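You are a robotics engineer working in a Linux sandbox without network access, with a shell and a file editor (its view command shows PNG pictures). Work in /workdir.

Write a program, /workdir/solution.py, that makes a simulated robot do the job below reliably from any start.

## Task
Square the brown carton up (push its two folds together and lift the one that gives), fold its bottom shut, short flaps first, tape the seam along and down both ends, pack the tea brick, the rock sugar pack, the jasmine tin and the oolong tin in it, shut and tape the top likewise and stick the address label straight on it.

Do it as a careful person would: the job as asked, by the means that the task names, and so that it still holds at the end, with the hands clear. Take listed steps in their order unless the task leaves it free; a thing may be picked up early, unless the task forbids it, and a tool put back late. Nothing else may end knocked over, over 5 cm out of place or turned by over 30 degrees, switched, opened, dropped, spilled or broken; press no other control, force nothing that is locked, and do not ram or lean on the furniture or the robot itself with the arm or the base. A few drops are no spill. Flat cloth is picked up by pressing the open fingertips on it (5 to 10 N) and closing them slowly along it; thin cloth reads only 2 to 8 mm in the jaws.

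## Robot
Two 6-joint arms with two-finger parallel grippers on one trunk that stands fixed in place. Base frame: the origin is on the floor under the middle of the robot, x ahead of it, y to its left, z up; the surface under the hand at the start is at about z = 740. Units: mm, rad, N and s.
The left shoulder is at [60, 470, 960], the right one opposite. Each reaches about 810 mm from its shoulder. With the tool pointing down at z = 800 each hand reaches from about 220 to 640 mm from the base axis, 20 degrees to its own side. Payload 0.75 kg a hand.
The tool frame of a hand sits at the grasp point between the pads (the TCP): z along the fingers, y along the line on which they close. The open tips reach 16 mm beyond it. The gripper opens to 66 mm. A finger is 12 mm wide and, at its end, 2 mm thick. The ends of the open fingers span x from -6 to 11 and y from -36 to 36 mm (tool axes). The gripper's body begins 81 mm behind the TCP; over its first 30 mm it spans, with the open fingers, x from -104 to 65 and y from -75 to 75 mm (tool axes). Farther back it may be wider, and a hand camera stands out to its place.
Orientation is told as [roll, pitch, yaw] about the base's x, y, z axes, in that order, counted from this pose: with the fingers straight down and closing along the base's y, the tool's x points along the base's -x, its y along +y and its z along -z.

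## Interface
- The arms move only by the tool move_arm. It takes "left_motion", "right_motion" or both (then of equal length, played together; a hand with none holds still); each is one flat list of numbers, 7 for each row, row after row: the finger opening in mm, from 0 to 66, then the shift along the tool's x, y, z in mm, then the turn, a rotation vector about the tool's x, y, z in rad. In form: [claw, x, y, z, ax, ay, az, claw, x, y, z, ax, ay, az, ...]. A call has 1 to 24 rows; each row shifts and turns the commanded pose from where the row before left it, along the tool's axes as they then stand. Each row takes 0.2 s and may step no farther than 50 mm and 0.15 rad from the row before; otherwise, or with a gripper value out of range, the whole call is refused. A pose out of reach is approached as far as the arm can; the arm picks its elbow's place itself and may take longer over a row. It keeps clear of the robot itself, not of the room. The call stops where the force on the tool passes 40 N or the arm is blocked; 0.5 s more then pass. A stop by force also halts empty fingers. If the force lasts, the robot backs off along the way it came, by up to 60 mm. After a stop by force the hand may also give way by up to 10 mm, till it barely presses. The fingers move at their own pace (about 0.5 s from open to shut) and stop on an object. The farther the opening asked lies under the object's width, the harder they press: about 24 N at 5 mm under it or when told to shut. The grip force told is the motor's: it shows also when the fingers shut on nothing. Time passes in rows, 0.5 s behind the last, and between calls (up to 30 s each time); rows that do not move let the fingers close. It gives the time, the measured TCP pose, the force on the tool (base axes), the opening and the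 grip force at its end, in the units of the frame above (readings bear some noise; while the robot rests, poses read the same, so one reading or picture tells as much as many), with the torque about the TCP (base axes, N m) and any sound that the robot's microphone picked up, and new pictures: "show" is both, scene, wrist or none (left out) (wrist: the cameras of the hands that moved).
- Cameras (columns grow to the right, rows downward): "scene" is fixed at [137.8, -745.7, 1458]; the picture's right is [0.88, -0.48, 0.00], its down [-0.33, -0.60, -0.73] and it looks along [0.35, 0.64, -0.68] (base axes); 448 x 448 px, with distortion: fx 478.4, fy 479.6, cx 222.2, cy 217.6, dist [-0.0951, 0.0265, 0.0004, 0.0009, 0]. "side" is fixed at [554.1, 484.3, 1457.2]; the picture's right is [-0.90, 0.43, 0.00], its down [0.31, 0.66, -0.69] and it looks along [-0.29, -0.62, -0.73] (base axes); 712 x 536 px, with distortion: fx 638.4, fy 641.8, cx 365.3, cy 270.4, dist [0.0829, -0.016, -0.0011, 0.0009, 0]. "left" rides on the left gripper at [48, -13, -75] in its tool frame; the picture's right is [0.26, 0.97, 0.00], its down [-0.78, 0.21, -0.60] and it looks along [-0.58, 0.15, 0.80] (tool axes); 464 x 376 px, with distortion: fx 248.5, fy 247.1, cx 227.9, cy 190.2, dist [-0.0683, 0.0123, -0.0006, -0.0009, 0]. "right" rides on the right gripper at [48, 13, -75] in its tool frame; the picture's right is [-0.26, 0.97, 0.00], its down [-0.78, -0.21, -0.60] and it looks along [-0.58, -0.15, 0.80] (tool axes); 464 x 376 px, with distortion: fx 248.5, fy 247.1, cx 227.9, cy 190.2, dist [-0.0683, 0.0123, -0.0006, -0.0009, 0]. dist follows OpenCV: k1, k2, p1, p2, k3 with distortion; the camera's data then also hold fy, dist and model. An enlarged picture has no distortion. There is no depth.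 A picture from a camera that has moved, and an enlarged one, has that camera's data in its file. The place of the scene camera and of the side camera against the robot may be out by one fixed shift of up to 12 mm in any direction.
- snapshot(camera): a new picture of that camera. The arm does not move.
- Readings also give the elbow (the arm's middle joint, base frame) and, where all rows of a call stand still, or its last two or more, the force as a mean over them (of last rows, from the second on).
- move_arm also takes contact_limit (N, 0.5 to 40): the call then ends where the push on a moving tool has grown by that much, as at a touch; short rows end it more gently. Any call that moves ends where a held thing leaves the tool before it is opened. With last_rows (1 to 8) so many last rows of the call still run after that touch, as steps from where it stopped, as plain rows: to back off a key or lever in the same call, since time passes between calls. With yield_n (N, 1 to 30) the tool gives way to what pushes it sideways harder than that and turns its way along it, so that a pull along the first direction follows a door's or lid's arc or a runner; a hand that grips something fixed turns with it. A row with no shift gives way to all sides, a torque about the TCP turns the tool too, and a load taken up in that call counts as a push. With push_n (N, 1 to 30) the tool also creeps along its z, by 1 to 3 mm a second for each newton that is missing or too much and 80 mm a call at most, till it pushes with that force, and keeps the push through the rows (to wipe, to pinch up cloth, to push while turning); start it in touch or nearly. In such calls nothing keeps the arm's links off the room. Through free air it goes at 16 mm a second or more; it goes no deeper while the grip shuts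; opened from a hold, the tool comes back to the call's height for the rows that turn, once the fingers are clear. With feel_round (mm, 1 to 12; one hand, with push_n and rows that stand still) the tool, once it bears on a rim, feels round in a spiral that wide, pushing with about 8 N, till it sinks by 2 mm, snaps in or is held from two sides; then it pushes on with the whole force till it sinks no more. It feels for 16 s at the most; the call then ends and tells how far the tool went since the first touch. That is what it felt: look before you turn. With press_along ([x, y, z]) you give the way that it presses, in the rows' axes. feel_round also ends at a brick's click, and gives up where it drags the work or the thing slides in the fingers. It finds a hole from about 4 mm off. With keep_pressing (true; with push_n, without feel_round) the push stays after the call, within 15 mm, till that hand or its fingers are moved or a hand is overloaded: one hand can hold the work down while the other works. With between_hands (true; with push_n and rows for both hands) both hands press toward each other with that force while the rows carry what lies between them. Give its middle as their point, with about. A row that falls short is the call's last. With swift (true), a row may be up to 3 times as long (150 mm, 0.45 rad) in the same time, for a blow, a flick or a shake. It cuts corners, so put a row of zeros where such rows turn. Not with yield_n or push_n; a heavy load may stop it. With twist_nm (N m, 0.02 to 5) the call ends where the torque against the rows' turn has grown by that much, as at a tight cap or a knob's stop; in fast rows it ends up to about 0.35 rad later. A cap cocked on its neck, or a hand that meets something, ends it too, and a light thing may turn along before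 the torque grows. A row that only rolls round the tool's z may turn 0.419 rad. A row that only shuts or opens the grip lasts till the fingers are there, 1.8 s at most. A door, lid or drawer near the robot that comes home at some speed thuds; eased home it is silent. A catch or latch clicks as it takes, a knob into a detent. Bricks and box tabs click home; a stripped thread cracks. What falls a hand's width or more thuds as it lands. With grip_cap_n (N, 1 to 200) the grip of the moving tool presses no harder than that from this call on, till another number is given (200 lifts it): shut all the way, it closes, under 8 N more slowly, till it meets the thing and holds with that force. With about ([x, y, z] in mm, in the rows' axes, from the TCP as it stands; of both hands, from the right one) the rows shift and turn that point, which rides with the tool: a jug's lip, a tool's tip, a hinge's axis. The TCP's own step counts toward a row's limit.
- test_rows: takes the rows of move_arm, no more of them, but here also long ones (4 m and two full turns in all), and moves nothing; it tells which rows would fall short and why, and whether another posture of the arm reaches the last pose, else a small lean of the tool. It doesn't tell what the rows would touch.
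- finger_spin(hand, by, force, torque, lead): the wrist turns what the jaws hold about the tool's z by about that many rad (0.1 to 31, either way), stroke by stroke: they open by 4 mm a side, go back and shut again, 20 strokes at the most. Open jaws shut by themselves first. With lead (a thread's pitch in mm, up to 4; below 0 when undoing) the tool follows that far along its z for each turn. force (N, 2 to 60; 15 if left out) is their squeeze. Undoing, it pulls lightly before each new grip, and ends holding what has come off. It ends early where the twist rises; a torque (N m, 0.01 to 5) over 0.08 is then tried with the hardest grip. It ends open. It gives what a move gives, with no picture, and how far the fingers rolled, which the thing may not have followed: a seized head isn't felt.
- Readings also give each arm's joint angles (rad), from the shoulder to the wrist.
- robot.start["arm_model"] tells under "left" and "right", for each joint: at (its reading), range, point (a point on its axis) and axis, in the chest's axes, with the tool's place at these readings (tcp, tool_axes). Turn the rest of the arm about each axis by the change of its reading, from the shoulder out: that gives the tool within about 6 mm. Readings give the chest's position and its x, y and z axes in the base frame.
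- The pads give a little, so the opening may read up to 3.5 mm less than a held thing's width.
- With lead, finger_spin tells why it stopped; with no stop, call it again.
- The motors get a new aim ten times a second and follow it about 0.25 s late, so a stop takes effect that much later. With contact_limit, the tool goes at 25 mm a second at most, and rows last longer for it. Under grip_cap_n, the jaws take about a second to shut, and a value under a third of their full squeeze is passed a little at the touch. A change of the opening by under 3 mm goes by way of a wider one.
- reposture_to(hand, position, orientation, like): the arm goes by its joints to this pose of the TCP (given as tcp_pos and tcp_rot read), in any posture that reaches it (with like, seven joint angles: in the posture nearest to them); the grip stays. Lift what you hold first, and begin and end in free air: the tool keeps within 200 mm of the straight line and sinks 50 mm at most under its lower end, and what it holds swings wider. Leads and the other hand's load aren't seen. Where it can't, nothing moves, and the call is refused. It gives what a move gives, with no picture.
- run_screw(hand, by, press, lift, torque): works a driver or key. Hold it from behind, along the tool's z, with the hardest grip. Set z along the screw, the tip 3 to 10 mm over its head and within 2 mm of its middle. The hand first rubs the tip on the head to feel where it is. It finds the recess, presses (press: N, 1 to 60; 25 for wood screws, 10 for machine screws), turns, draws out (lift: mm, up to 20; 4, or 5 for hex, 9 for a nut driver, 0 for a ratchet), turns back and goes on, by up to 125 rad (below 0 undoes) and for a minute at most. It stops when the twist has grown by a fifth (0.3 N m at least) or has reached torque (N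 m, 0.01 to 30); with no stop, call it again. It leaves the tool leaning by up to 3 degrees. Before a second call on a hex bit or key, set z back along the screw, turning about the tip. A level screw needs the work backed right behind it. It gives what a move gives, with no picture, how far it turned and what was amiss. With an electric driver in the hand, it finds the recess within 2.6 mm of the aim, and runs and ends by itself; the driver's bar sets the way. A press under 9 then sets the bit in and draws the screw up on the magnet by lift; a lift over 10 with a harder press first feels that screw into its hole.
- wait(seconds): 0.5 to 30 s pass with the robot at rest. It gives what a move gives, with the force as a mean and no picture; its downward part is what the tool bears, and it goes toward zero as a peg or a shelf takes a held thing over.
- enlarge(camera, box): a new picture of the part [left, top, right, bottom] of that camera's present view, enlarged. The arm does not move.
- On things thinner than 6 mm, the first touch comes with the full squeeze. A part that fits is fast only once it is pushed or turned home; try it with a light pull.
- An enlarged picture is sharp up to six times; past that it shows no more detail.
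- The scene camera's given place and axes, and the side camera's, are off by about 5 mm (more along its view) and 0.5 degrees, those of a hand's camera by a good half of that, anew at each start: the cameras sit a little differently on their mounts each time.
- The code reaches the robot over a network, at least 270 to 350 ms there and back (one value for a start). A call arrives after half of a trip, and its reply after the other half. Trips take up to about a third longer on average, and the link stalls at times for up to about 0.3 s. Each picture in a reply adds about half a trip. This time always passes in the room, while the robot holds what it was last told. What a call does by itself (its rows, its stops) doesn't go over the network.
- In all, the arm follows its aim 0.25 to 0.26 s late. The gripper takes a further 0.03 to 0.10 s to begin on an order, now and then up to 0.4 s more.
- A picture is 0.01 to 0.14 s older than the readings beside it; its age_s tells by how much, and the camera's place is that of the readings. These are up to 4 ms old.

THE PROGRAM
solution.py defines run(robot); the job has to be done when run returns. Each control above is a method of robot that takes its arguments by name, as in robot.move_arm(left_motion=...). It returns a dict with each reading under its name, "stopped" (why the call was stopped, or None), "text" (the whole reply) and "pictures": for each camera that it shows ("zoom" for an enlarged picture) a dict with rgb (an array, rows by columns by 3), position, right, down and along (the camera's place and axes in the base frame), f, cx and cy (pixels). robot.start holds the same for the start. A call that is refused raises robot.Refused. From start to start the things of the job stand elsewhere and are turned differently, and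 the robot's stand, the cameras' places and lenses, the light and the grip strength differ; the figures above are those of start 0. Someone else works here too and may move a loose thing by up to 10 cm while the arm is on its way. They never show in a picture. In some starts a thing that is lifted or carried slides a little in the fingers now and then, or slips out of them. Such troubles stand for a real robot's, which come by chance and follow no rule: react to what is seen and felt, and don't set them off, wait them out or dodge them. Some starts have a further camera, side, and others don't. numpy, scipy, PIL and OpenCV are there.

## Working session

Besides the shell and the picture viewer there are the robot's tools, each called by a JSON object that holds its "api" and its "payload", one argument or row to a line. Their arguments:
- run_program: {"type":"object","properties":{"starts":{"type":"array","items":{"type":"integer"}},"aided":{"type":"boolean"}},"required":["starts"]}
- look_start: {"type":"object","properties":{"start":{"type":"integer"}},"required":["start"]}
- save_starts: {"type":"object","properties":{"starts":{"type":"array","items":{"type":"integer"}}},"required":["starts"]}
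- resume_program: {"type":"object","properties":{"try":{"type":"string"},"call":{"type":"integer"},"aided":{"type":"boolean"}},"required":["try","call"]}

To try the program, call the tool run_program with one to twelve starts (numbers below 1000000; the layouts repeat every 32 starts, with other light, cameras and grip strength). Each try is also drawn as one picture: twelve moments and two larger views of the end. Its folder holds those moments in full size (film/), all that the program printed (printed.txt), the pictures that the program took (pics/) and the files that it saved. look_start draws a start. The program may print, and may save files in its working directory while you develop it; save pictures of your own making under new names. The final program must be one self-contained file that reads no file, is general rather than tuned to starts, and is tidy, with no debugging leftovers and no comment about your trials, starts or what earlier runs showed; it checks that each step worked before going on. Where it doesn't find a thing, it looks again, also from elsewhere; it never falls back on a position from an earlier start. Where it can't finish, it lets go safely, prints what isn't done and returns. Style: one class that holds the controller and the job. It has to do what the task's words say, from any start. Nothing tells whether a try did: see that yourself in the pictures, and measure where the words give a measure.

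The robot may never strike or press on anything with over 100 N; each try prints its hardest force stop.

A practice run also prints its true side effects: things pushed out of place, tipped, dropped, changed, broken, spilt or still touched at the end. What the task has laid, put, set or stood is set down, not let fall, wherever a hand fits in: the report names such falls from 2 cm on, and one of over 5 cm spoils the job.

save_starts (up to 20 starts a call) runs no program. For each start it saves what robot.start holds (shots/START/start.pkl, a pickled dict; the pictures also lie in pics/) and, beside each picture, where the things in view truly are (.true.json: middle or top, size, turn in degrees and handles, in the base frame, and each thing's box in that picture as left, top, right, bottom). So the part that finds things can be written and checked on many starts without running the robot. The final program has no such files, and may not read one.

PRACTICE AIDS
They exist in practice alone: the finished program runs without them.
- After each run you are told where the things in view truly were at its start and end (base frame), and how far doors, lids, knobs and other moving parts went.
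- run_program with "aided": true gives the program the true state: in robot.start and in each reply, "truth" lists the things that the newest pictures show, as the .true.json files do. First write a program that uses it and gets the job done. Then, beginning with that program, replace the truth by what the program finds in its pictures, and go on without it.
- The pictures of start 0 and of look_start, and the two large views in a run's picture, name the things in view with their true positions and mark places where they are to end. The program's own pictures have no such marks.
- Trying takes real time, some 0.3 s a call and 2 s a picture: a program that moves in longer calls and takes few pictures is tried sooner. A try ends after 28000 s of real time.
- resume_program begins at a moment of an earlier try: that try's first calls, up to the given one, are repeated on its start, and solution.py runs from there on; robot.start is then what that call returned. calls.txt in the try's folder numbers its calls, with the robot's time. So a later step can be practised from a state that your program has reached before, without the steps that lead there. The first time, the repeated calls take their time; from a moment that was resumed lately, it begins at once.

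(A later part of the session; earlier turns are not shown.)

```bash
cd /workdir; cat src/c_control.py
```

```text
# ------------------------------------------------------------------------------------------- the controller and the job

class Packer:
    """Drives both arms through the job. All poses are in the frame that the calibration sets up."""

    def __init__(self, robot):
        self.robot, self.reading = robot, robot.start
        self.arms = {hand: SimpleNamespace(offset=np.zeros(6), shift=np.zeros(3), gap=WIDE, load=EMPTY)
                     for hand in HANDS}
        for hand, arm in self.arms.items():
            self.take_over(hand)
            arm.command = inverse(hand, self.told_pose(hand)[0] + Z * START_SAG, DOWN)[0]
        self.cameras = {name: SimpleNamespace(mount=np.zeros(6), tints=[], first=make_view(picture))
                        for name, picture in robot.start['pictures'].items()}
        self.fixed = [name for name in self.cameras if name not in HANDS]
        self.places, self.obstacles, self.sounds = {}, {}, []
        self.carton = SimpleNamespace(lying=True, sealed=False, shear=0.0, flaps=[0] * 4)
        self.random = np.random.default_rng(0)

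    # ---------------------------------------------------------------------------------------------------- readings

    def told_joints(self, hand):
        return np.delete(self.reading[hand + '_joint angles'], 2)

    def told_pose(self, hand):
        axes = Rotation.from_euler('xyz', self.reading[hand + '_tcp_rot']).as_matrix() @ DOWN
        return np.array(self.reading[hand + '_tcp_pos'], float), axes

    def joints(self, hand):
        return self.told_joints(hand) + self.arms[hand].offset

    def pose_at(self, hand, joints):
        position, axes = forward(hand, joints)[:2]
        return position + self.arms[hand].shift, axes

    def pose(self, hand):
        """Where the tool is."""
        return self.pose_at(hand, self.joints(hand))

    def aim(self, hand):
        """Where the tool is meant to be."""
        return self.pose_at(hand, self.arms[hand].goal)

    def tip(self, hand):
        position, axes = self.pose(hand)
        return position + axes @ self.arms[hand].load.tip

    def opening(self, hand):
        return self.reading[hand + '_finger_gap']

    def solve(self, hand, position, axes, flipped=None):
        flipped = self.arms[hand].goal[4] < 0 if flipped is None else flipped
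        return inverse(hand, position - self.arms[hand].shift, axes, flipped)

    # ------------------------------------------------------------------------------------------------------ moving

    def take_over(self, hand):
        """Goes on from where the arm stands."""
        arm = self.arms[hand]
        arm.command = arm.ordered = self.told_joints(hand)
        arm.goal, arm.trim, arm.sense, arm.force = self.joints(hand), np.zeros(6), np.zeros(6), np.zeros(3)

    def order(self, hand, joints, force):
        """The joint command under which the soft arm stands at those joints while its tip exerts that force."""
        arm = self.arms[hand]
        position, axes = forward(hand, joints + np.vstack([np.zeros(6), np.eye(6) * 1e-4]))[:2]
        work = (position + axes @ arm.load.tip) @ force + (position + axes @ arm.load.middle)[:, 2] * arm.load.weight
        return joints - arm.offset + arm.trim + (work[1:] - work[0]) * 10 / STIFFNESS

    def allow_for_lag(self, hand, joints):
        """The command that brings the joints to those angles against their friction and the arm's weight."""
        arm, load = self.arms[hand], gravity_load(hand, joints)
        arm.sense, arm.ordered = np.clip(arm.sense + (joints - arm.ordered) / 0.003, -1, 1), joints
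        return joints + arm.sense * (FRICTION[0] + FRICTION[1] * np.abs(load)) + SAG * load

    def play(self, tracks, **options):
        """Sends lists of joint commands, one for each hand, split into rows that the robot takes."""
        rows = {hand: [] for hand in tracks}
        for commands in zip(*tracks.values()):
            lines = {hand: (self.arms[hand].command, self.allow_for_lag(hand, q)) for hand, q in zip(tracks, commands)}
            count = max(rows_needed(hand, *line) for hand, line in lines.items())
            for hand, line in lines.items():
                positions, axes = forward(hand, np.linspace(*line, count + 1))[:2]
                rows[hand] += [[self.arms[hand].gap, *((positions[k + 1] - positions[k]) @ axes[k]),
                                *rotation_vector(axes[k].T @ axes[k + 1])] for k in range(count)]
                self.arms[hand].command = line[1]
        total, show = max(map(len, rows.values())), options.pop('show', 'none')
        for first in range(0, total, 24):
            motions = {hand + '_motion': np.ravel(own[first:first + 24]).tolist() for hand, own in rows.items()}
            self.reading = self.robot.move_arm(**motions, **options, show=show if first + 24 >= total else 'none')
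            lines = self.reading['text'].split('\n')
            self.sounds += [line for line in lines if 'heard' in line]
            stop = self.reading['stopped'] or next((line for line in lines if 'short' in line), None)
            if stop:
                for hand in tracks:
                    self.take_over(hand)
                raise Trouble(f'the arm stopped: {stop}')

    def move(self, ways, step=40, **options):
        """Takes each hand on straight lines through its poses, with rows of that many mm.

        A pose may carry a third item, the force to exert there; without it the force stays as it is.
        """
        state = {hand: (self.arms[hand].goal, self.arms[hand].force) for hand in ways}
        tracks = {hand: [] for hand in ways}
        for targets in zip(*ways.values()):
            legs, count = {}, 1
            for hand, (position, axes, *force) in zip(ways, targets):
                here = self.pose_at(hand, state[hand][0])
                push = force[0] - state[hand][1] if force else np.zeros(3)
                legs[hand] = here, position - here[0], rotation_vector(here[1].T @ axes), push
                length = max(np.linalg.norm(v) * scale for v, scale in zip(legs[hand][1:], (1, 150, 2.5)))
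                count = max(count, int(np.ceil(length / step)))
            t = np.arange(1, count + 1)[:, None] / count
            for hand, (here, shift, twist, push) in legs.items():
                joints, slack = self.solve(hand, here[0] + t * shift, here[1] @ rotation(t * twist))
                if slack.min() < 0 or to_limits(joints - self.arms[hand].offset).min() < 0:
                    raise Trouble(f'a pose is out of the {hand} arm\'s reach')
                forces = state[hand][1] + t * push
                tracks[hand] += [self.order(hand, q, force) for q, force in zip(joints, forces)]
                state[hand] = joints[-1], forces[-1]
        for hand in ways:
            self.arms[hand].goal, self.arms[hand].force = state[hand]
        self.play(tracks, **options)

    def go(self, hand, *poses, **options):
        self.move({hand: poses}, **options)

    def shift(self, hand, by, **options):
        self.go(hand, shifted(self.aim(hand), by), **options)

    def grip(self, hand, gap, **options):
        self.arms[hand].gap = gap
        self.play({hand: [self.arms[hand].ordered]}, **options)
        return self.opening(hand)

    def settle(self, *hands, within=2.0):
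        """Trims the commands of hands until they stand where they are meant to."""
        for _ in range(4):
            tracks = {}
            for hand in hands:
                arm, (position, axes), aim = self.arms[hand], self.pose(hand), self.aim(hand)
                error = np.linalg.norm(position - aim[0] + (axes - aim[1]) @ arm.load.tip)
                if error > 22:
                    raise Trouble(f'the {hand} hand is held up')
                if error > within:
                    arm.trim = np.clip(arm.trim + arm.goal - self.joints(hand), -0.06, 0.06)
                    tracks[hand] = [self.order(hand, arm.goal, arm.force)]
            if not tracks:
                return
            self.play(tracks)

    def hold(self, hand, name, origin, axes):
        """Notes that a hand holds a thing, whose place is given in the tool's axes."""
        model = MODELS[name]
        points = np.vstack([grid(low, high, (3, 3, 2)) for low, high in model.boxes])
        self.obstacles.pop(name, None)
        self.arms[hand].load = SimpleNamespace(name=name, origin=origin, axes=axes, points=origin + points @ axes.T,
                                               tip=origin + axes @ model.tip, middle=origin + axes @ model.middle,
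                                               weight=model.weight)

    def carrying(self, hand, origin, axes):
        """The tool pose that puts what a hand holds at that place."""
        load = self.arms[hand].load
        return by_tip(origin, axes @ load.axes.T, load.origin)

    def carried(self, hand):
        """The place of what a hand holds."""
        load, (position, axes) = self.arms[hand].load, self.pose(hand)
        return position + axes @ load.origin, axes @ load.axes

    # ---------------------------------------------------------------------------------------------------- planning

    def spheres(self, hand, joints, gap=None):
        arm = self.arms[hand]
        points = np.vstack([hand_points(arm.gap if gap is None else gap), arm.load.points])
        centres, radii = arm_spheres(hand, joints, points)
        return centres + arm.shift, radii

    def clearance(self, hand, joints, gap=None, ignore=()):
        """For each set of joint angles, the arm's least distance from the room, the robot and the things."""
        centres, radii = self.spheres(hand, joints, gap)
        boxes = ROBOT_BODY + [box for name, own in self.obstacles.items() if name not in ignore for box in own]
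        distances = [distance_to(box, centres) for box in boxes]
        if 'table' not in ignore:
            distances.append(centres[..., 2] - TABLE)
        if OTHER[hand] not in ignore:
            others, sizes = self.spheres(OTHER[hand], self.arms[OTHER[hand]].goal)
            distances.append((cdist(centres.reshape(-1, 3), others) - sizes - 15).min(1).reshape(centres.shape[:-1]))
        return (np.min(distances, 0) - radii).min(-1)

    def room(self, hand, plans, flipped=None, **options):
        """For each list of poses, the least of its clearance and of what is left of the arm's reach and joint travel."""
        joints, slack = self.solve(hand, *(np.array([[pose[k] for pose in plan] for plan in plans]) for k in (0, 1)),
                                   flipped)
        off_base = np.linalg.norm((forward(hand, joints)[3] - SHOULDER[hand])[..., :2], axis=-1) - 170
        room = np.min([slack * 2 - 10, joint_room(joints - self.arms[hand].offset) * 200, off_base], 0).min(1)
        room[(np.abs(np.diff(joints, axis=1)) > 2.5).any((1, 2))] = -100
        usable = room >= min(0, room.max())
        room[usable] = np.minimum(room[usable], self.clearance(hand, joints[usable], **options).min(1))
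        return room

    def choose(self, hand, make, *choices, enough=20, least=0, **options):
        """The poses that make gives for the choices with enough room, or else the most; earlier choices are preferred."""
        ranks = list(product(*(range(len(values)) for values in choices)))
        plans = [make(*(values[k] for values, k in zip(choices, rank))) for rank in ranks]
        room = self.room(hand, plans, **options)
        best = (np.minimum(room, enough) - np.sum(ranks, 1) * 0.7).argmax()
        self.left_room = room[best], [values[k] for values, k in zip(choices, ranks[best])], plans[best]  # DEV
        if room[best] < least:
            raise Trouble(f'the {hand} hand has no room')
        return plans[best]

    def route(self, hand, goal, margin):
        """Joint waypoints from the arm's goal to a new one that keep the margin, as far as the two ends allow."""
        ends = np.array([self.arms[hand].goal, goal])
        at_ends = self.clearance(hand, ends)

        def clear(joints):
            away = np.linalg.norm((joints[:, None] - ends) * JOINT_LEVER, axis=2)
            return self.clearance(hand, joints) >= np.minimum((at_ends - 3 + away * 0.12).min(1), margin)

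        def passable(a, b):
            return clear(np.linspace(a, b, int(np.linalg.norm((b - a) * JOINT_LEVER) / 18) + 3)).all()

        if passable(*ends):
            return [goal]
        nodes = list(ends)
        for position, axes in (self.pose_at(hand, q) for q in ends):
            home = unit((SHOULDER[hand] - position) * [1, 1, 0])
            steps = grid((0, 0, 0), (180, 140, 200), (4, 3, 3))[1:] @ [Z, -axes[:, 2], home]
            nodes += list(self.solve(hand, position + steps, axes)[0])
        mixed = ends[0] + self.random.random((400, 6)) * (ends[1] - ends[0])
        nodes = np.vstack([nodes, mixed + self.random.normal((0, -0.3, 0, 0, 0, 0), 0.35, (400, 6))])
        usable = (joint_room(nodes) > 0.05) & (nodes[:, 4] * goal[4] > 0) & clear(nodes)
        nodes = np.vstack([ends, nodes[2:][usable[2:]]])
        costs, checked = cdist(nodes * JOINT_LEVER, nodes * JOINT_LEVER) + 60, set()
        for _ in range(600):
            before = dijkstra(costs ** 1.3, indices=1, return_predecessors=True)[1]
            if before[0] < 0:
                break
            path = [0]
            while path[-1] != 1:
                path.append(before[path[-1]])
            for edge in zip(path, path[1:]):
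                if edge not in checked and not passable(*nodes[list(edge)]):
                    costs[edge] = costs[edge[::-1]] = np.inf
                    break
                checked.add(edge)
            else:
                return list(nodes[path[1:]])
        raise Trouble(f'there is no free way for the {hand} arm')

    def travel(self, hand, goal, gap=None, margin=40, **options):
        """Takes a hand through free air to a pose, or to a set of joint angles."""
        arm = self.arms[hand]
        if isinstance(goal, tuple):
            goal, slack = self.solve(hand, *goal)
            if slack < 0 or joint_room(goal - arm.offset) < -0.03:
                raise Trouble(f'a pose is out of the {hand} arm\'s reach')
        arm.gap = arm.gap if gap is None else gap
        if goal[4] * arm.goal[4] < 0:
            self.travel(hand, CROSSING * np.r_[1, 1, 1, 1, np.sign(arm.goal[4]), 1])
            self.cross_wrist(hand)
        way = self.route(hand, goal, margin)
        arm.goal, arm.trim, arm.force = goal, np.zeros(6), np.zeros(3)
        self.play({hand: [self.order(hand, q, arm.force) for q in way + [goal]]}, **options)

    def cross_wrist(self, hand):
        """Takes a wrist through its straight posture and bends it the other way."""
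        arm = self.arms[hand]
        begin = np.r_[arm.goal[:3], arm.offset[3], arm.goal[4], arm.offset[5]]
        arm.goal, arm.trim = np.r_[begin[:4], -np.sign(begin[4]) * CROSSING[4], begin[5]], np.zeros(6)
        for joints in (begin, arm.goal):
            self.play({hand: [self.order(hand, joints, arm.force)]})
        if np.abs(self.joints(hand) - arm.goal).max() > 0.25:
            self.take_over(hand)
            raise Trouble('the wrist did not bend over')

    def back_off(self, hand):
        """Draws a hand away from whatever it touches. It keeps hold of a thing that it carries."""
        arm = self.arms[hand]
        self.take_over(hand)
        if arm.load.name and self.opening(hand) < 12:
            self.note(arm.load.name, np.r_[self.carried(hand)[0][:2], 0])
            arm.load = EMPTY
        if not arm.load.name and self.opening(hand) > 1 and self.reading[hand + '_grasp_force'] > 3:
            self.grip(hand, min(self.opening(hand) + 20, WIDE))
        if self.clearance(hand, arm.goal[None])[0] < 25:
            ways = [[shifted(backed(self.aim(hand), back * t), Z * up * t) for t in (0.3, 0.6, 1)]
                    for back, up in ((70, 0), (60, 30), (30, 60), (0, 70), (35, 10), (0, 30))]
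            self.go(hand, *ways[np.argmax(self.room(hand, ways) - np.arange(len(ways)))], step=15)

    def attempt(self, step, *arguments, tries=4):
        """Does a step; if it goes wrong, the hands back off and it is begun again."""
        for left in range(tries)[::-1]:
            try:
                return step(*arguments)
            except Trouble as trouble:
                if not left:
                    raise
                print(f'Once more, as {trouble}.')
            for hand in HANDS:
                with suppress(Trouble):
                    self.back_off(hand)

    # ----------------------------------------------------------------------------------------------------- looking

    def camera_pose(self, view, offset, shift, mount):
        """Where a picture was taken from, given the errors of the arm's readings and of the camera's mount."""
        told = true = self.cameras[view.camera].first.told
        if view.camera in HANDS:
            position, axes = forward(view.camera, view.joints + offset)[:2]
            told, true = ((p + a @ HAND_CAMERA[view.camera][0], a) for p, a in (view.tool, (position + shift, axes)))
        position, axes = nudged(true, mount)
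        change = axes @ told[1].T
        return position + change @ (view.told[0] - told[0]), change @ view.told[1]

    def locate(self, view):
        arm = self.arms.get(view.camera, SimpleNamespace(offset=0, shift=0))
        view.pose = self.camera_pose(view, arm.offset, arm.shift, self.cameras[view.camera].mount)

    def view(self, name, picture):
        view, camera = make_view(picture), self.cameras[name]
        view.camera = name
        if name in HANDS:
            view.joints, view.tool = self.told_joints(name), self.told_pose(name)
        self.locate(view)
        tint = table_tint(view) if len(camera.tints) < 9 else None
        camera.tints += [] if tint is None else [tint]
        view.warmth, view.masks = colour_masks(view.rgb, np.median(camera.tints or [PLAIN_TINT], 0))
        return view

    def snap(self, *names):
        return [self.view(name, self.robot.snapshot(camera=name)['pictures'][name]) for name in names]

    def viewpoints(self, hand, target, distances, tilts, azimuths=range(0, 360, 30), margin=50):
        """Joint angles at which a hand's camera has the target in view ahead of the fingers."""
        ray = frame(HAND_CAMERA[hand][1], X)
        poses = []
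        for tilt in tilts:
            for azimuth in azimuths:
                along = heading(azimuth) * sin(tilt) - Z * cos(tilt)
                for roll in range(0, 360, 30):
                    axes = frame(along, heading(azimuth + 180)) @ turn(Z, roll) @ ray.T
                    poses += [(target - along * d - axes @ HAND_CAMERA[hand][0], axes) for d in distances]
        joints, slack = self.solve(hand, *map(np.array, zip(*poses)))
        joints = joints[(slack > 35) & (joint_room(joints) > 0.25)]
        return joints[self.clearance(hand, joints) > margin] if len(joints) else joints

    def look_from(self, hand, goal):
        self.travel(hand, goal, WIDE, show='wrist')
        return self.view(hand, self.reading['pictures'][hand])

    def look_at(self, hand, target, distances=(260, 340, 420), tilts=(15, 30, 45), **options):
        """A picture of the target from the nearest good viewpoint."""
        joints = self.viewpoints(hand, target, distances, tilts, **options)
        if not len(joints):
            raise Trouble(f'the {hand} camera cannot be brought to bear')
        return self.look_from(hand, joints[np.linalg.norm((joints - self.arms[hand].goal) * JOINT_LEVER, axis=1).argmin()])

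    def park(self, *hands):
        for hand in hands or HANDS:
            if np.any(self.arms[hand].goal != PARKED[hand]):
                self.travel(hand, PARKED[hand], WIDE)

    # ------------------------------------------------------------------------------------------------- calibration

    def adjust(self, views, place, reaches):
        """Fits the errors of both arms and of all cameras, and the flat carton's place, to the carton's outline."""
        names = list(self.cameras)
        spread = np.concatenate([(50, 50, 10)] + [ARM_SPREAD if name in HANDS else FIXED_SPREAD for name in names])
        values = np.zeros(len(spread))

        def errors_of(name, scaled):
            first = 3 + 15 * names.index(name)
            return np.split((scaled * spread)[first:first + 15], [6, 9])

        def carton(scaled):
            return [placed(part, place + (scaled * spread)[:3]) for part in flat_shape()]

        def errors(scaled):
            corners = np.vstack(carton(scaled))
            return np.concatenate([misses(edges, corners, self.camera_pose(edges.view, *errors_of(edges.view.camera,
                                   scaled))) * edges.scale * 0.5 for edges in matches] + [scaled])

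        for reach in reaches:
            matches = [match(view, carton(values), reach) for view in views]
            result = least_squares(errors, values, loss='soft_l1', max_nfev=12)
            values = result.x
            for name in names:
                offset, shift, self.cameras[name].mount = errors_of(name, values)
                if name in HANDS:
                    self.arms[name].goal = self.arms[name].goal + offset - self.arms[name].offset
                    self.arms[name].offset, self.arms[name].shift = offset, shift
            for view in views:
                self.locate(view)
        corners = np.vstack(carton(values))
        agreeing = [(np.abs(misses(edges, corners)) < 2.5).sum() / max(1, len(edges.edges)) for edges in matches]
        return place + (values * spread)[:3], np.array(agreeing)

    def calibrate(self):
        """Looks at the flat carton from many postures to learn how far the arms and cameras are from their readings."""
        self.obstacles = {'unseen': [block((0, 0, 0), (150, -900, 0), (900, 900, 110)),
                                     block((0, 0, 0), (540, -900, 0), (900, 900, 450))]}
        self.park()
        views = self.snap(*self.cameras)
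        place = find_flat([view for view in views if view.camera in self.fixed])
        for hand in HANDS:
            candidates = self.viewpoints(hand, placed(np.zeros(3), place), (300, 380, 460), (10, 25, 40, 52), margin=40)
            for joints in spread_out(candidates, 9):
                views.append(self.look_from(hand, joints))
            self.park(hand)
        for view in views:
            if view.camera in HANDS:
                sight(view, [placed(part, place) for part in flat_shape()])
        place, agreeing = self.adjust(views, place, (8, 4, 2.5))
        if np.sort(agreeing)[2] < 0.7:
            raise Trouble('the pictures of the carton do not agree')
        self.note_flat(place)
        return views

    # ------------------------------------------------------------------------------------------------- the things

    def note(self, name, place):
        self.places[name] = np.array(place, float)
        self.obstacles[name] = [block(place, *corners) for corners in MODELS[name].boxes]

    def spots(self, name, low, high, pitch=16):
        """Places between two corners of the table where a thing may stand, clear of the other things."""
        points = grid((*low, TABLE + 10), (*high, TABLE + 10), (*((np.array(high) - low) // pitch + 1).astype(int), 1))
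        for box in (box for other, own in self.obstacles.items() if other not in (name, 'unseen') for box in own):
            points = points[distance_to(box, points) > 8]
        return np.vstack([np.c_[points[:, :2], np.full(len(points), yaw)] for yaw in MODELS[name].yaws])

    def note_flat(self, place):
        self.places['carton'] = place
        self.obstacles['carton'] = [block(place, (-190, -131, 0), (190, 131, 14))]

    def carton_parts(self, shear, flaps):
        """The squared carton's panels about its place. Its x points left, its y toward the robot."""
        parts = tube_shape(flaps, [90 * self.carton.sealed] * 4, shear)
        parts = [part @ turn(X, -90 * self.carton.lying).T for part in parts]
        return [part - Z * np.vstack(parts)[:, 2].min() for part in parts]

    def note_carton(self, place, **state):
        vars(self.carton).update(state)
        corners = np.vstack(self.carton_parts(self.carton.shear, self.carton.flaps))
        self.places['carton'] = np.array([*place[:2], wrap(place[2])])
        self.obstacles['carton'] = [block(place, corners.min(0), corners.max(0))]

    def fit_carton(self, views, loose=6):
        """Fits the carton, with flaps that many degrees uncertain: place, shear and flap angles, and the agreement."""
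        def shape(values):
            return [placed(part, values) for part in self.carton_parts(values[3], values[4:])]

        known = self.places['carton']
        points = np.vstack([part[::2] * 0.8 + part.mean(0) * 0.2 for part in self.carton_parts(self.carton.shear, self.carton.flaps)])
        sought = search(views, 'card', points, places_near(known, 120, 30, (17, 17, 7)))[0]
        fits = [fit(views, shape, np.r_[place, self.carton.shear, self.carton.flaps], (20, 20, 8, 5) + (loose,) * 4,
                    outside=('table', 'white', 'dark')) for place in (known, sought)]
        return max(fits, key=lambda result: result[1])

    def see_carton(self, hands=HANDS, loose=6):
        """Finds the squared carton anew with the fixed cameras and those hands' cameras."""
        if hands:
            self.park(*hands)
        views = self.snap(*hands, *self.fixed)
        values, agreeing = self.fit_carton(views, loose)
        self.seen = views, values, agreeing
        self.cs()
        if agreeing < 0.4:
            raise Trouble('the carton does not look as it should')
        self.note_carton(values[:3], shear=values[3], flaps=np.clip(values[4:], -45, 90))

    def on_carton(self, point, axes, force=(0, 0, 0), tip=None):
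        """A pose with its force, all given in the carton's axes."""
        place, shear = self.places['carton'], self.carton.shear
        point = np.array([point[0] + point[1] * sin(shear), point[1] * cos(shear), point[2]])
        return *by_tip(placed(point, place), turn(Z, place[2]) @ axes, tip), turn(Z, place[2]) @ force

    def seek(self, name, views=()):
        """Finds a thing on the table, in the pictures at hand or else in new ones from one place after another."""
        low, high = REGIONS.get(name, REGIONS['goods'])
        views, stands = list(views), grid((*low, TABLE), (*high, TABLE), (5, 7, 1))[[17, 12, 22, 15, 19, 8, 26]]
        for stand in stands:
            place = find(views, name, self.spots(name, low, high)) if views else None
            if place is not None:
                return self.note(name, place)
            hand = 'left' if stand[1] > -100 else 'right'
            self.park(OTHER[hand])
            views = views[-4:] + [self.look_at(hand, stand, (340, 420, 500))]
        raise Trouble(f'the {name} is not to be seen')

    def see(self, name):
        """Looks at a thing from close by, and finds it again if it has been moved."""
        middle = placed(MODELS[name].points.mean(0), self.places[name])
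        hand = 'left' if middle[1] > -60 else 'right'
        self.park(OTHER[hand])
        self.seek(name, [self.look_at(hand, middle), *self.snap(*self.fixed)])
        return self.places[name]

    def survey(self):
        """Calibrates, and finds the things on the table and the table's front edge."""
        views = self.calibrate()
        views.append(self.look_at('left', np.array([420, 130, TABLE]), (380, 440), (0, 15)))
        views.append(self.look_at('right', np.array([420, -540, TABLE]), (380, 440), (0, 15)))
        for name in MODELS:
            self.seek(name, views)
        del self.obstacles['unseen']
        points = grid((150, -650, TABLE), (330, 350, TABLE), (37, 40, 1)).reshape(37, 40, 3)
        shown = sum(sample(view.masks['table'], project(view, points)) for view in views).sum(1)
        self.edge = points[np.argmax(shown > shown.max() / 2), 0, 0]

    def free_around(self, points, ignore=('carton',)):
        """For each set of points, its least distance from the things on the table."""
        boxes = [box for name, own in self.obstacles.items() if name not in ignore for box in own]
        return np.min([distance_to(box, points).min(-1) for box in boxes], 0)
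```

```bash
cd /workdir; cat src/d_square.py src/e_shut.py
```

```text
    # --------------------------------------------------------------------------------------------------- squaring

    def see_flat(self):
        self.park()
        self.note_flat(find_flat(self.snap(*HANDS, 'scene'), self.places['carton']))
        return self.places['carton']

    def fold_poses(self, place):
        """Poses with the shut fingertips at the folds: two of the left hand at the one that stays, with its tips
        turned thin and turned broad, and one of the right hand at the one that gives."""
        stays, gives = placed(X * -190, place), placed(X * 190, place)
        return (by_tip(stays + Z, lean(place[2], 28, -90)), by_tip(stays + Z * 3, lean(place[2], 29, 180)),
                by_tip(gives + Z * 4, lean(place[2] + 180, 22, 180), TIP_EDGE))

    def flat_goal(self, place):
        """Where the flat carton leaves room for both hands and for its own opening."""
        rim = np.vstack([ring(190, 130, 8), grid((-145, -130, 8), (145, 130, 8), (4, 2, 1))])
        walls = [grid((-190 - up, -130, up), (0, 130, 0), (1, 9, 1)) for up in np.linspace(0, 115, 5)]
        poses = self.fold_poses((0, 0, 0))
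        hands = [position - Z * TABLE + hand_points(0) @ axes.T + X * away
                 for (position, axes), away in zip(poses, (-10, -10, 15))]
        goals = np.vstack([place, grid((340, -330, -102), (440, -180, -72), (6, 16, 6))])
        room = self.free_around(swept(np.vstack([rim, *walls, *hands]), goals))
        change = goals - place
        change[:, 2] = wrap(change[:, 2])
        way = np.min([self.free_around(swept(rim, place + change * t)) for t in (0.2, 0.4, 0.6, 0.8)], 0)
        support = swept(grid((-200, -50, 0), (200, 50, 0)), goals)[..., 0].min(1) - self.edge
        wrists = swept([backed(poses[0], HAND_LENGTH)[0] - Z * TABLE], goals)[:, 0] - self.arms['left'].shift
        reach = UPPER_ARM + FOREARM - np.linalg.norm(wrists - SHOULDER['left'], axis=1)
        scores = np.minimum.reduce([room, way + 10, support + 5, reach - 12, np.full(len(goals), 16)])
        scores -= np.linalg.norm((goals - FLAT_PLACE) * (0.1, 0.06, 0.35), axis=1)
        scores[0] += 5
        return goals[scores.argmax()]

    def dragging_ways(self, stops):
        """Poses in which the shut fingertips of each hand follow a spot of the flat carton through those places."""
        def way(hand, spots):
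            def plan(points, swing, tilt):
                return [by_tip(point, lean(bearing(points[2] - SHOULDER[hand]) + swing, tilt)) for point in points]

            return self.choose(hand, plan, spots, (0, 20, -20, 40), (25, 35, 45, 52), gap=0,
                               ignore=('table', 'carton', OTHER[hand]))

        tracks = np.swapaxes(swept(np.vstack([ring(150, 85, 9), ring(110, 40, 9)]), stops), 0, 1)
        left = way('left', tracks[np.linalg.norm(tracks - SHOULDER['left'], axis=2).max(1).argsort()[:16]])
        opposite = 1.5 * placed(np.zeros(3), stops[0]) - 0.5 * left[0][0]
        return {'left': left, 'right': way('right', tracks[np.linalg.norm(tracks[:, 0] - opposite, axis=1).argsort()[:3]])}

    def slide_flat(self):
        """Slides the flat carton under two fingertips to where it can be opened."""
        share = 1.0
        for _ in range(5):
            place = self.see_flat()
            change = self.flat_goal(place) - place
            change[2] = wrap(change[2])
            if not change.any():
                return
            stops = place + np.linspace(0, min(share, 45 / (abs(change[2]) + 1)), 5)[:, None] * change
            try:
                ways, share = self.dragging_ways(stops), 1.0
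            except Trouble:
                share /= 2
                continue
            for hand, way in ways.items():
                self.travel(hand, shifted(way[0], Z * 30), 0)
            self.settle(*HANDS, within=4)
            self.move({hand: [(*way[0], Z * -6)] for hand, way in ways.items()}, step=12)
            drag = {hand: unit(way[-1][0] - way[0][0]) * 1.5 - Z * 6 for hand, way in ways.items()}
            self.move({hand: [(*pose, drag[hand]) for pose in way[1:]] for hand, way in ways.items()}, step=12)
            self.move({hand: [(*shifted(way[-1], Z * 70), Z * 0)] for hand, way in ways.items()})
            self.note_flat(stops[-1])
        self.see_flat()

    def touch_down(self, hand, pose, force):
        """Lowers a hand to a pose on a surface, and tells by how much the surface is higher than was thought."""
        self.go(hand, (*shifted(pose, -Z * 3), -Z * force), step=8)
        return self.pose(hand)[0][2] - pose[0][2]

    def open_tube(self, height):
        """Pushes the flat carton's folds together and lifts the one that gives, on past upright as card springs back.

        The fold only gives if the right fingertips, that high above the table, meet it between its two layers.
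        """
        place = self.places['carton']
        toward = -heading(place[2])
        left, broad, right = self.fold_poses(place)
        left, right = shifted(left, toward * 12), shifted(right, -toward * 14)
        self.travel('left', shifted(left, Z * 45), 0)
        self.travel('right', shifted(right, Z * 45), 0)
        self.move({'left': [shifted(left, Z * 14)], 'right': [shifted(right, Z * 14)]}, step=15)
        self.settle(*HANDS, within=2.5)
        if self.touch_down('left', left, 6) > 4:
            raise Trouble('the left fingertips came down on something')
        right = shifted(right, Z * (self.touch_down('right', right, 12) + height))
        self.go('right', (*right, Z * 0), step=8)
        self.settle('right', within=1)
        left, right = shifted(left, -toward * 10 - Z * 3), shifted(right, toward * 14)
        self.move({'left': [(*left, -Z * 6), (*left, -Z * 6 - toward * 12)],
                   'right': [right, (*right, toward * 15)]}, step=5)
        self.rep('push'); self.tr()
        hinge = placed(X * 30 + Z * 3, place) + toward * 4

        def arc(angle, push, down=0.0, radius=160.0):
            point = hinge + radius * (Z * sin(angle) - toward * cos(angle))
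            return *by_tip(point, right[1], TIP_EDGE), toward * push - Z * down

        self.go('right', shifted(right, Z * 22), step=3)
        self.rep('lift'); self.tr()
        self.move({'left': [(*left, -Z * 6 - toward * 3)], 'right': [arc(25, 7)]}, step=5)
        self.go('right', arc(40, 6, 1), step=6)
        self.rep('40'); self.tr()
        if np.dot(self.tip('right') - hinge, -toward) > 140:
            self.move({'left': [(*left, Z * 0), shifted(left, toward * 15), shifted(left, toward * 15 + Z * 70)],
                       'right': [(*right, toward * 3), (*shifted(right, -toward * 15), Z * 0),
                                 shifted(right, Z * 70 - toward * 15)]}, step=10)
            raise Trouble('the fold did not give')
        left = shifted(broad, toward * 8 - Z * 3)
        self.move({'left': [left], 'right': [arc(50, 6, 3)]}, step=16)
        self.go('right', arc(60, 6, 6), arc(72, 6, 11), arc(84, 5, 18), step=8)
        self.rep('84'); self.tr()
        self.move({'left': [(*shifted(left, toward * 8 + Z * 12), Z * 0), shifted(left, toward * 35 + Z * 60),
                            shifted(left, toward * 110 + Z * 150), shifted(left, toward * 170 + Z * 200)],
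                   'right': [arc(87, 4, 19), arc(93, 2, 18), arc(99, 0, 15), arc(105, 0, 12)]}, step=25)
        self.rep('105'); self.tr()
        self.go('right', arc(115, 0, 9), arc(125, 0, 7), arc(134, 0, 7), step=8)
        self.robot.wait(seconds=10)
        self.rep('137'); self.tr()
        self.go('right', arc(125, 0, 4), arc(110, 0, 3), arc(98, 0, 2), arc(90, 0, 0, 166), step=6)
        self.go('right', arc(84, 0, 0, 180), arc(78, 0, 0, 215), step=10)
        self.note_carton(np.r_[placed(X * -80, place)[:2], place[2] + 180], lying=True, shear=5, flaps=[0] * 4)

    def square_up(self):
        heights = iter((6.7, 5.3, 8, 6.7, 4, 9.3))

        def once():
            self.slide_flat()
            self.open_tube(next(heights))

        self.attempt(once, tries=6)

    def work_place(self):
        """Where the carton is best shut, taped and turned over: within reach of both arms and clear of the things."""
        body = np.vstack([ring(120, 90, 20), ring(120, 135, 60), grid((120, -90, 70), (190, 90, 70), (2, 5, 1))])
        best, low, high = WORK_PLACES[self.carton.sealed]
        goals = grid((*low, best[2]), (*high, best[2]), (7, 11, 1))
        support = swept(ring(113, 83, 0), goals)[..., 0].min(1) - self.edge
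        scores = np.minimum.reduce([self.free_around(swept(body, goals)), support + 25, np.full(len(goals), 25)])
        return goals[(scores - np.linalg.norm(goals - best, axis=1) * 0.2).argmax()]

    def stand_up(self):
        """Takes the carton by its far long flap, the upper one while it lies, and stands it square at the work place."""
        self.see_carton()
        carton, start, goal = self.carton, self.places['carton'], self.work_place()
        far = self.middle_height()
        change = np.r_[goal[:2] - start[:2], wrap(goal[2] - start[2])]

        def plan(along, skew, roll):
            poses = []
            for t, lift in ((0, 0), (0.02, 8), (0.2, 14), (0.4, 12), (0.6, 10), (0.8, 10), (1, 10)):
                tilt, shear = 90 * (1 - t) * carton.lying, carton.shear * (1 - t)
                height = far * cos(tilt) + (HALF_WIDE * cos(shear) + 1.5) * sin(tilt) + lift
                point = turn(X, -tilt) @ (along - HALF_WIDE * sin(shear), -HALF_WIDE * cos(shear), HINGE_LONG + FLAP - 15)
                axes = turn(X, -tilt * 8 / 9) @ turn(Y, skew) @ DOWN @ turn(Z, roll)
                poses.append((placed(point + Z * height, start + change * t), turn(Z, start[2] + change[2] * t) @ axes))
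            return [backed(poses[0], 50)] + poses + [shifted(poses[-1], Z * 42)]

        way = self.choose('right', plan, (0, 25, 50), (0, -15, 15, -30, 30), (0, 180), gap=50, ignore=('carton',))
        self.travel('right', way[0], 50)
        self.settle('right')
        self.go('right', way[1], step=20)
        if not 1 < self.grip('right', 0) < 7:
            self.grip('right', 50)
            self.go('right', way[0])
            raise Trouble('the flap was missed')
        self.go('right', *way[2:-1], step=18)
        self.settle('right', within=3)
        self.go('right', (*shifted(way[-2], -Z * 10), -Z * 2), step=6)
        self.note_carton(goal, lying=False, shear=0.0)
        self.rep('set'); self.tr()
        if not carton.sealed:
            push = [self.on_carton((HALF_LONG + off, 55, far + 25), lean(180, 33)) for off in (62, -12, 40)]
            self.travel('left', push[0][:2], 0)
            self.go('left', push[1], step=8)
            self.rep('square'); self.tr()
            self.go('left', push[2], step=8)
            self.rep('back'); self.tr()
        self.grip('right', 40)
        self.go('right', (*way[-1], Z * 0))

    # ------------------------------------------------------------------------------------------------------ shutting

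    def middle_height(self):
        """How far the middle of the standing carton's walls is above the table."""
        return HINGE_LONG + (BOARD / 2 if self.carton.sealed else FLAP)

    def from_left(self):
        """The left hand's axes at the carton's top, as flat as it can be while its wrist stays bent."""
        return lean(180, 47 if self.carton.sealed else 51)

    def flap_point(self, outward, across, angle, radius, off=5.0):
        """A point off the outer face of the upper flap on that side, when the flap is folded by that angle."""
        reach, hinge = (HALF_LONG, HINGE_SHORT) if outward[0] else (HALF_WIDE, HINGE_LONG)
        return (outward * (reach - radius * sin(angle) + off * cos(angle)) + across
                + Z * (self.middle_height() + hinge + radius * cos(angle) + off * sin(angle)))

    def fold_short_flaps(self):
        """Folds both short flaps in against each other; then the open right fingers take over and hold both."""
        self.note_carton(self.places['carton'] - (0, 0, self.carton.shear / 2), shear=0.0)
        upright, finger = turn(Z, -10) @ turn(X, -5) @ frame(-Z, -Y), np.array([2.5, WIDE / 2, 16])
        left, right = [], []
        for angle, off, push, down in ((0, 28, 0, 0), (0, 5, 0, 0), (25, 4, 2, 2), (50, 4, 2, 4), (75, 3, 1, 5), (100, 2, 0, 5)):
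            left.append(self.on_carton(self.flap_point(X, Y * 3, angle * 1.05, 62 - angle / 10, off + 2),
                                       self.from_left(), (-push, 0, -down)))
            right.append(self.on_carton(self.flap_point(-X, Y * (6 + angle / 8), angle, 62, off), upright, (push, 0, -down), finger))
        self.travel('left', left[0][:2], 0)
        self.travel('right', shifted(right[0], Z * 55), WIDE)
        self.go('right', right[0], step=20)
        self.settle(*HANDS, within=2.5)
        for k in range(1, 6):
            self.move({'left': left[k:k + 1], 'right': right[k:k + 1]}, step=9)
            self.rep('pushed'); self.tr()
        self.settle(*HANDS, within=4)
        self.rep('shorts'); self.tr()
        self.go('right', self.on_carton((0, 19, self.middle_height() + HINGE_SHORT - 11), upright, (0, 0, -7)), step=5)
        self.rep('centre'); self.tr()
        self.go('left', (*shifted(left[-1], Z * 25), Z * 0), backed(shifted(left[-1], Z * 25), 100), step=15)
        self.rep('handed'); self.tr()

    def fold_long_flaps(self):
        """The left hand pinches the far long flap and turns it over the short ones, which frees the right hand to shut
        the near one. Then the open left fingers shut the far flap and hold both down."""
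        def pinch(angle, down):
            point = self.flap_point(-Y, X * 86, angle, 46, 0)
            return self.on_carton(point, turn(X, -angle) @ lean(180, 47), (0, 0, -down), np.zeros(3))

        self.travel('left', backed(pinch(0, 0), 75), 56, margin=15)
        self.settle('left', within=3)
        self.go('left', pinch(0, 0), step=20)
        self.settle('left', within=3)
        self.grip('left', 0)
        self.rep('pinch'); self.tr()
        self.go('left', pinch(16, 2), pinch(32, 4), pinch(46, 6), step=9)
        self.rep('rolled'); self.tr()
        self.go('right', (*shifted(self.aim('right'), Z * 30), Z * 0), shifted(self.aim('right'), Z * 130), step=15)
        self.rep('up'); self.tr()
        right = [self.on_carton(self.flap_point(Y, X * 5, angle, radius, off), lean(-90, 47 if self.carton.sealed else 55), (0, -push, -down))
                 for angle, radius, off, push, down in ((0, 68, 32, 0, 0), (0, 68, 6, 0, 0), (25, 66, 5, 2, 2.5),
                                                        (50, 62, 5, 2, 4.5), (75, 58, 5, 1, 6), (93, 56, 5, 0, 7))]
        self.travel('right', right[0][:2], 0)
        self.settle('right', within=3)
        self.go('right', *right[1:], step=9)
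        self.rep('near'); self.tr()
        self.go('left', pinch(62, 4), step=9)
        self.robot.wait(seconds=10)
        self.go('left', pinch(40, 0), step=9)
        self.grip('left', 24)
        self.go('left', backed(self.aim('left'), 75), step=15)
        self.rep('out'); self.tr()
        outer = np.array([2.5, 26, 16])
        left = [self.on_carton(self.flap_point(-Y, X * 70, angle, radius, off), self.from_left(), (0, push, -down), outer)
                for angle, radius, off, push, down in ((15, 68, 25, 0, 0), (28, 68, 5, 0, 0), (45, 68, 4, 2.5, 2.5),
                                                       (62, 67, 4, 2.5, 4.5), (78, 62, 3, 1, 6), (91, 56, 2, 0, 11))]
        self.arms['left'].gap = 52
        self.go('left', backed(left[0], 70), left[0])
        self.settle('left', within=3)
        for pose in left[1:]:
            self.move({'left': [pose], 'right': [(*right[-1][:2], right[-1][2] - pose[2] * (0.7, 0.7, 0))]}, step=9)
            self.rep('far'); self.tr()
        self.go('right', (*backed(right[-1], 15), Z * 0), backed(right[-1], 90))
        self.rep('held'); self.tr()
        self.robot.wait(seconds=10)
        self.go('left', (*shifted(left[-1], Z * 15), Z * 0), shifted(left[-1], Z * 80), step=15)
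        self.note_carton(self.places['carton'], flaps=[88, 88, 52, 52])

    def shut(self):
        """Folds the upper flaps in. The long ones spring back halfway, and keep the short ones down."""
        self.see_carton()
        self.fold_short_flaps()
        self.fold_long_flaps()
        self.see_carton()
        if min(self.carton.flaps[:2]) < 70 or min(self.carton.flaps[2:]) < 35:
            raise Trouble('the flaps did not stay folded')
```

```bash
cd /workdir; cat src/f_tape.py src/g_turn.py src/x_job.py src/y_run.py
```

```text
    # ------------------------------------------------------------------------------------------------------- taping

    def gun_way(self, place, side):
        """Places of the gun that tip it up on its nose, as the fingers cannot hold it level, and swing it round."""
        nose, ahead = placed(GUN_NOSE, place), bearing(GUN_STAND - SHOULDER['right'])
        change = wrap(ahead + side * 30 - place[2])
        stops = [(nose + (GUN_STAND - nose) * t, place[2] + change * t, 45 * t) for t in np.linspace(0, 1, 6)]
        stops += [(GUN_STAND + Z * min(swing, 95), ahead + side * swing, 45) for swing in range(45, 181, 15)]
        turned = [(point, turn(Z, yaw) @ turn(Y, pitch)) for point, yaw, pitch in stops]
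        return [by_tip(point, axes, GUN_NOSE) for point, axes in turned]

    def skewed(self, place, skew):
        """The gun's place once it has been turned about the spot where it is gripped."""
        return np.r_[(placed(GUN_GRIP, place) - heading(place[2] + skew) * GUN_GRIP[0])[:2], place[2] + skew]

    def see_gun_in_hand(self):
        """Measures how the gun sits in the fingers, by its red handle and the rim of its hub."""
        view, (position, axes) = self.snap('right')[0], self.pose('right')
        hub = drum(130, 26, 37, 52, 53)
        parts = [grid((-55, -10, 14), (71.5, 10, 42)), hub[hub[:, 0] < 120]]

        def seat(values):
            own = rotation(np.radians([0, *values[2:]])) @ ON_GUN
            return by_tip(np.array([values[0], 0, values[1]]), own, GUN_GRIP)

        def shape(values):
            origin, own = seat(values)
            return [position + (origin + part @ own.T) @ axes.T for part in parts]

        fits = [fit([view], shape, (*guess, 0), (10, 8, 10, 4), (9, 4, 2, 1.2), inside='pink', outside=('not pink',))
                for guess in ((0, 0, 0), (0, 12, 0), (14, 0, 0), (12, 10, 0), (28, 0, 0), (0, 0, -14))]
        values, agreeing = max(fits, key=lambda result: result[1])
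        self.seen = [view], values, agreeing, shape(values)
        if agreeing < 0.6 or self.opening('right') < 12:
            raise Trouble('the tape gun is not in the hand')
        self.hold('right', 'tape gun', *seat(values))

    def take_gun(self):
        """Picks up the tape gun and lets it hang from the level right hand."""
        place = self.see('tape gun')

        def plan(skew, side):
            way = [(origin + axes @ GUN_GRIP, axes @ ON_GUN) for origin, axes in self.gun_way(self.skewed(place, skew), side)]
            return [shifted(way[0], Z * 70)] + way

        way = self.choose('right', plan, (0, 3, -3, 6, -6, 9, -9), (1, -1), enough=6, gap=44, ignore=('tape gun', 'table'))
        self.travel('right', way[0], 44)
        self.settle('right')
        seen = find(self.snap('right', *self.fixed), 'tape gun', places_near(place, 112, 45, (15, 15, 7)))
        if seen is None or np.linalg.norm(placed(GUN_GRIP, seen) - placed(GUN_GRIP, place)) > 9:
            raise Trouble('the tape gun has been moved')
        self.go('right', way[1], step=14)
        self.settle('right')
        if not 15 < self.grip('right', 0) < 27:
            self.grip('right', 50)
            self.go('right', way[0])
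            raise Trouble('the tape gun was missed')
        self.see_gun_in_hand()
        self.go('right', *way[2:7], step=16)
        self.go('right', *way[7:], step=22)
        self.cross_wrist('right')

    def return_gun(self, place):
        """Lays the gun down at that place, by the way that it was picked up."""
        def plan(skew, side):
            way = [self.carrying('right', *stop) for stop in self.gun_way(self.skewed(place, skew), side)]
            return way[::-1] + [backed(way[0], 75)]

        if not self.arms['right'].load.name:
            self.take_gun()
        self.see_gun_in_hand()
        way = self.choose('right', plan, (0, 3, -3, 6, -6, 9, -9, 13, -13), (1, -1), enough=6, flipped=False, ignore=('table',))
        joints = self.solve('right', *way[0], False)[0]
        self.travel('right', np.r_[joints[:3], 0, -0.45, 0])
        self.cross_wrist('right')
        self.go('right', *way[:-6], step=22)
        self.go('right', *way[-6:-1], step=16)
        self.arms['right'].load = EMPTY
        self.go('right', way[-2])
        self.grip('right', 44)
        self.go('right', way[-1], step=20)
        self.note('tape gun', place)

    def top_height(self):
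        return self.middle_height() + HINGE_LONG + BOARD

    def press_flaps(self):
        """Holds both long flaps down with the open left fingers."""
        top = self.top_height()
        poses = [self.on_carton((70, 0, top + up), self.from_left(), (0, 0, -down)) for up, down in ((80, 0), (45, 0), (20, 5), (0, 11))]
        self.travel('left', poses[0][:2], 52)
        self.settle('left', within=3)
        self.go('left', *poses[1:], step=9)
        self.note_carton(self.places['carton'], flaps=[90] * 4)

    def rolling(self, along, up, angle, push=(0, 0), dip=0.0):
        """The pose that has the gun's roller there, measured from the middle of the carton's top, and pushes so."""
        load = self.arms['right'].load
        return self.on_carton((along, 0, self.top_height() + up), turn(X, dip) @ gun_axes(angle) @ load.axes.T,
                              (push[0], 0, push[1]), load.tip)

    def lay_tape(self):
        """Runs the gun up one end, along the seam and down the other end, and draws it away to cut the tape."""
        end, roll = HALF_LONG + BOARD / 2, self.rolling
        wall = end + ROLLER
        dip = 12 * self.carton.sealed
        self.travel('right', roll(-wall - 40, -40, 232)[:2], margin=30)
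        self.settle('right', within=3)
        self.see_gun_in_hand()
        self.go('right', roll(-wall - 18, -48, 232))
        self.settle('right')
        for pose in (roll(-wall, -48, 232, (4, 0)), roll(-wall, -30, 235, (4, 0)), roll(-wall, -4, 230, (4, 0)),
                     roll(-wall + 2, 9, 222, (3.5, 0)), roll(-end + 4, ROLLER, 205, (2.5, -1)), roll(-end + 13, ROLLER, 190, (1, -6)),
                     roll(-80, ROLLER, 182, (0, -7)), roll(-45, ROLLER, 180, (0, -7)), roll(-10, ROLLER, 178, (0, -7))):
            self.go('right', pose, step=8); self.gun_rep()
        if np.linalg.norm(self.tip('right') - placed((-10, 0, self.top_height() + ROLLER), self.places['carton'])) > 22:
            raise Trouble('the roller is caught')
        top = self.top_height()
        self.go('left', (*shifted(self.aim('left'), Z * 12), Z * 0), backed(shifted(self.aim('left'), Z * 30), 60), step=15)

        def plan(swing, tilt, along):
            return [self.on_carton((along, -67, top + up), lean(180 - swing, tilt, -90), (0, 0, -down)) for up, down in ((35, 0), (0, 12))]

        way = self.choose('left', plan, (40, 33, 26), (60, 52, 68), (85, 97), gap=0, ignore=('carton', 'right'))
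        self.travel('left', way[0][:2], 0, margin=20)
        self.settle('left', within=3)
        self.go('left', way[1], step=9)
        for pose in (roll(40, ROLLER, 175, (0, -7)), roll(end - 5, ROLLER, 168, (0, -7)), roll(wall + 1, 9, 150, (0, -3)),
                     roll(wall + 6, -3, 115), roll(wall + 5, -20, 100, dip=dip / 4), roll(wall, -21, 100, (-4, 0), dip / 4),
                     roll(wall, -36, 100, (-4, 0), dip * 0.6), roll(wall, -50, 102, (-4, 0), dip)):
            self.go('right', pose, step=8); self.gun_rep()
        for pose in (roll(end + 50, -46, 115, dip=dip / 2), roll(end + 90, -20, 135), roll(end + 100, 60, 150)):
            self.go('right', pose, step=12); self.gun_rep()
        self.go('left', (*shifted(way[1], Z * 20), Z * 0), step=10)
        self.go('right', roll(end + 60, 90, 175))

    def bare_spots(self):
        """How many spots along the seam and down its two ends show no tape."""
        self.see_carton()
        place, top, end = self.places['carton'], self.top_height(), HALF_LONG + BOARD / 2
        views = self.snap(*self.cameras)
        for hand, side in (('right', -1), ('left', 1)):
            views.append(self.look_at(hand, placed((side * end, 0, top - 15), place), (220, 290, 360), (40, 50, 60),
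                                      azimuths=place[2] + 90 + side * 90 + np.arange(-45, 46, 15), margin=35))
            self.park(hand)
        spots = [((side * end, 0, top - down), X * side) for side in (-1, 1) for down in (10, 30)]
        spots += [((along, 0, top), Z) for along in range(-100, 101, 20)]
        points, normals = (np.array(values) for values in zip(*spots))
        taped = np.zeros(len(spots), bool)
        for view in views:
            across = placed(points[:, None] + Y * np.array([-10, 10, -45, 45])[:, None], place)
            warmth = sample(view.warmth, project(view, across))
            lane, beside = warmth[:, :2].mean(1), warmth[:, 2:].mean(1)
            sight_line = (view.pose[0] - across[:, 0]) @ turn(Z, place[2])
            facing = (sight_line * normals).sum(1) > 0.25 * np.linalg.norm(sight_line, axis=1)
            taped |= facing & (lane > 1.08) & (lane > beside + 0.22)
        print('   taped', taped.astype(int))
        return (~taped).sum()

    def tape_once(self):
        if not self.arms['right'].load.name:
            self.take_gun()
        self.see_gun_in_hand()
        self.see_carton(('left',))
        self.press_flaps()
        self.lay_tape()

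    def tape(self):
        """Tapes the seam, and again where a look shows that tape is missing."""
        home = self.attempt(self.see, 'tape gun')
        for _ in range(3):
            self.attempt(self.tape_once, tries=5)
            self.attempt(self.return_gun, home)
            if not self.attempt(self.bare_spots):
                return
        raise Trouble('the tape does not hold everywhere')

    def tip_over(self):
        """Lifts the carton between two fingertips, off its middle, so that it swings round onto its far wall."""
        self.see_carton()
        place, near, below = self.places['carton'], 56.0, 25.0
        start, rest = self.middle_height() - below, HALF_WIDE + near
        stops = [(45, near, start, 0), (2, near, start, 0), (2, near, start, 8), (2, near, 200, 8), (2, 45, 168, 8),
                 (2, below, rest, 8), (2, below, rest, 0), (45, below, rest, 0)]
        self.obstacles['sweep'] = [block(place, (-92, -170, 0), (92, 190, 340))]

        def way(hand, side, swings, tilts):
            def plan(swing, tilt):
                return [self.on_carton((side * (HALF_LONG + off), y, z), lean(90 + side * 90 + swing, tilt),
                                       (-side * push, 0, 0)) for off, y, z, push in stops]

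            return self.choose(hand, plan, swings, tilts, gap=0, ignore=('carton', OTHER[hand]))

        try:
            ways = {'left': way('left', 1, (-10, -20, 0, -30, 10), (60, 66, 54, 72, 48)),
                    'right': way('right', -1, (-25, -32, -39, -18), (64, 70, 58, 52))}
        finally:
            del self.obstacles['sweep']
        for hand, own in ways.items():
            self.travel(hand, own[0][:2], 0, margin=30)
        self.settle(*HANDS, within=3)
        for k in range(1, len(stops)):
            self.move({hand: own[k:k + 1] for hand, own in ways.items()}, step=10)
            self.rep(str(stops[k])); self.tr()
        self.note_carton(place, lying=True, sealed=True, flaps=[0] * 4)

    # ------------------------------------------------------------------------------------------------------ the job

    def steps(self):
        def tried(step):
            return lambda: self.attempt(step)

        return [('finding the things', tried(self.survey)), ('fetching the far goods', self.gather),
                ('squaring the carton up', self.square_up), ('standing it bottom up', tried(self.stand_up)),
                ('shutting the bottom', tried(self.shut)), ('taping the bottom', self.tape),
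                ('tipping the carton over', tried(self.tip_over)), ('standing it upright', tried(self.stand_up)),
                ('packing the goods', self.pack), ('shutting the top', tried(self.shut)), ('taping the top', self.tape),
                ('sticking the label on', self.label), ('clearing the hands away', tried(self.park))]

    def let_go(self):
        for hand in HANDS:
            with suppress(Trouble):
                self.back_off(hand)
                self.park(hand)

    def do_job(self):
        steps = self.steps()
        for k, (_, step) in enumerate(steps):
            try:
                step()
            except Trouble as trouble:
                print(f'Giving up, as {trouble}. Not done: {", ".join(name for name, _ in steps[k:])}.')
                return self.let_go()
        print('The carton is packed, taped and labelled.')


def run(robot):
    Packer(robot).do_job()
```

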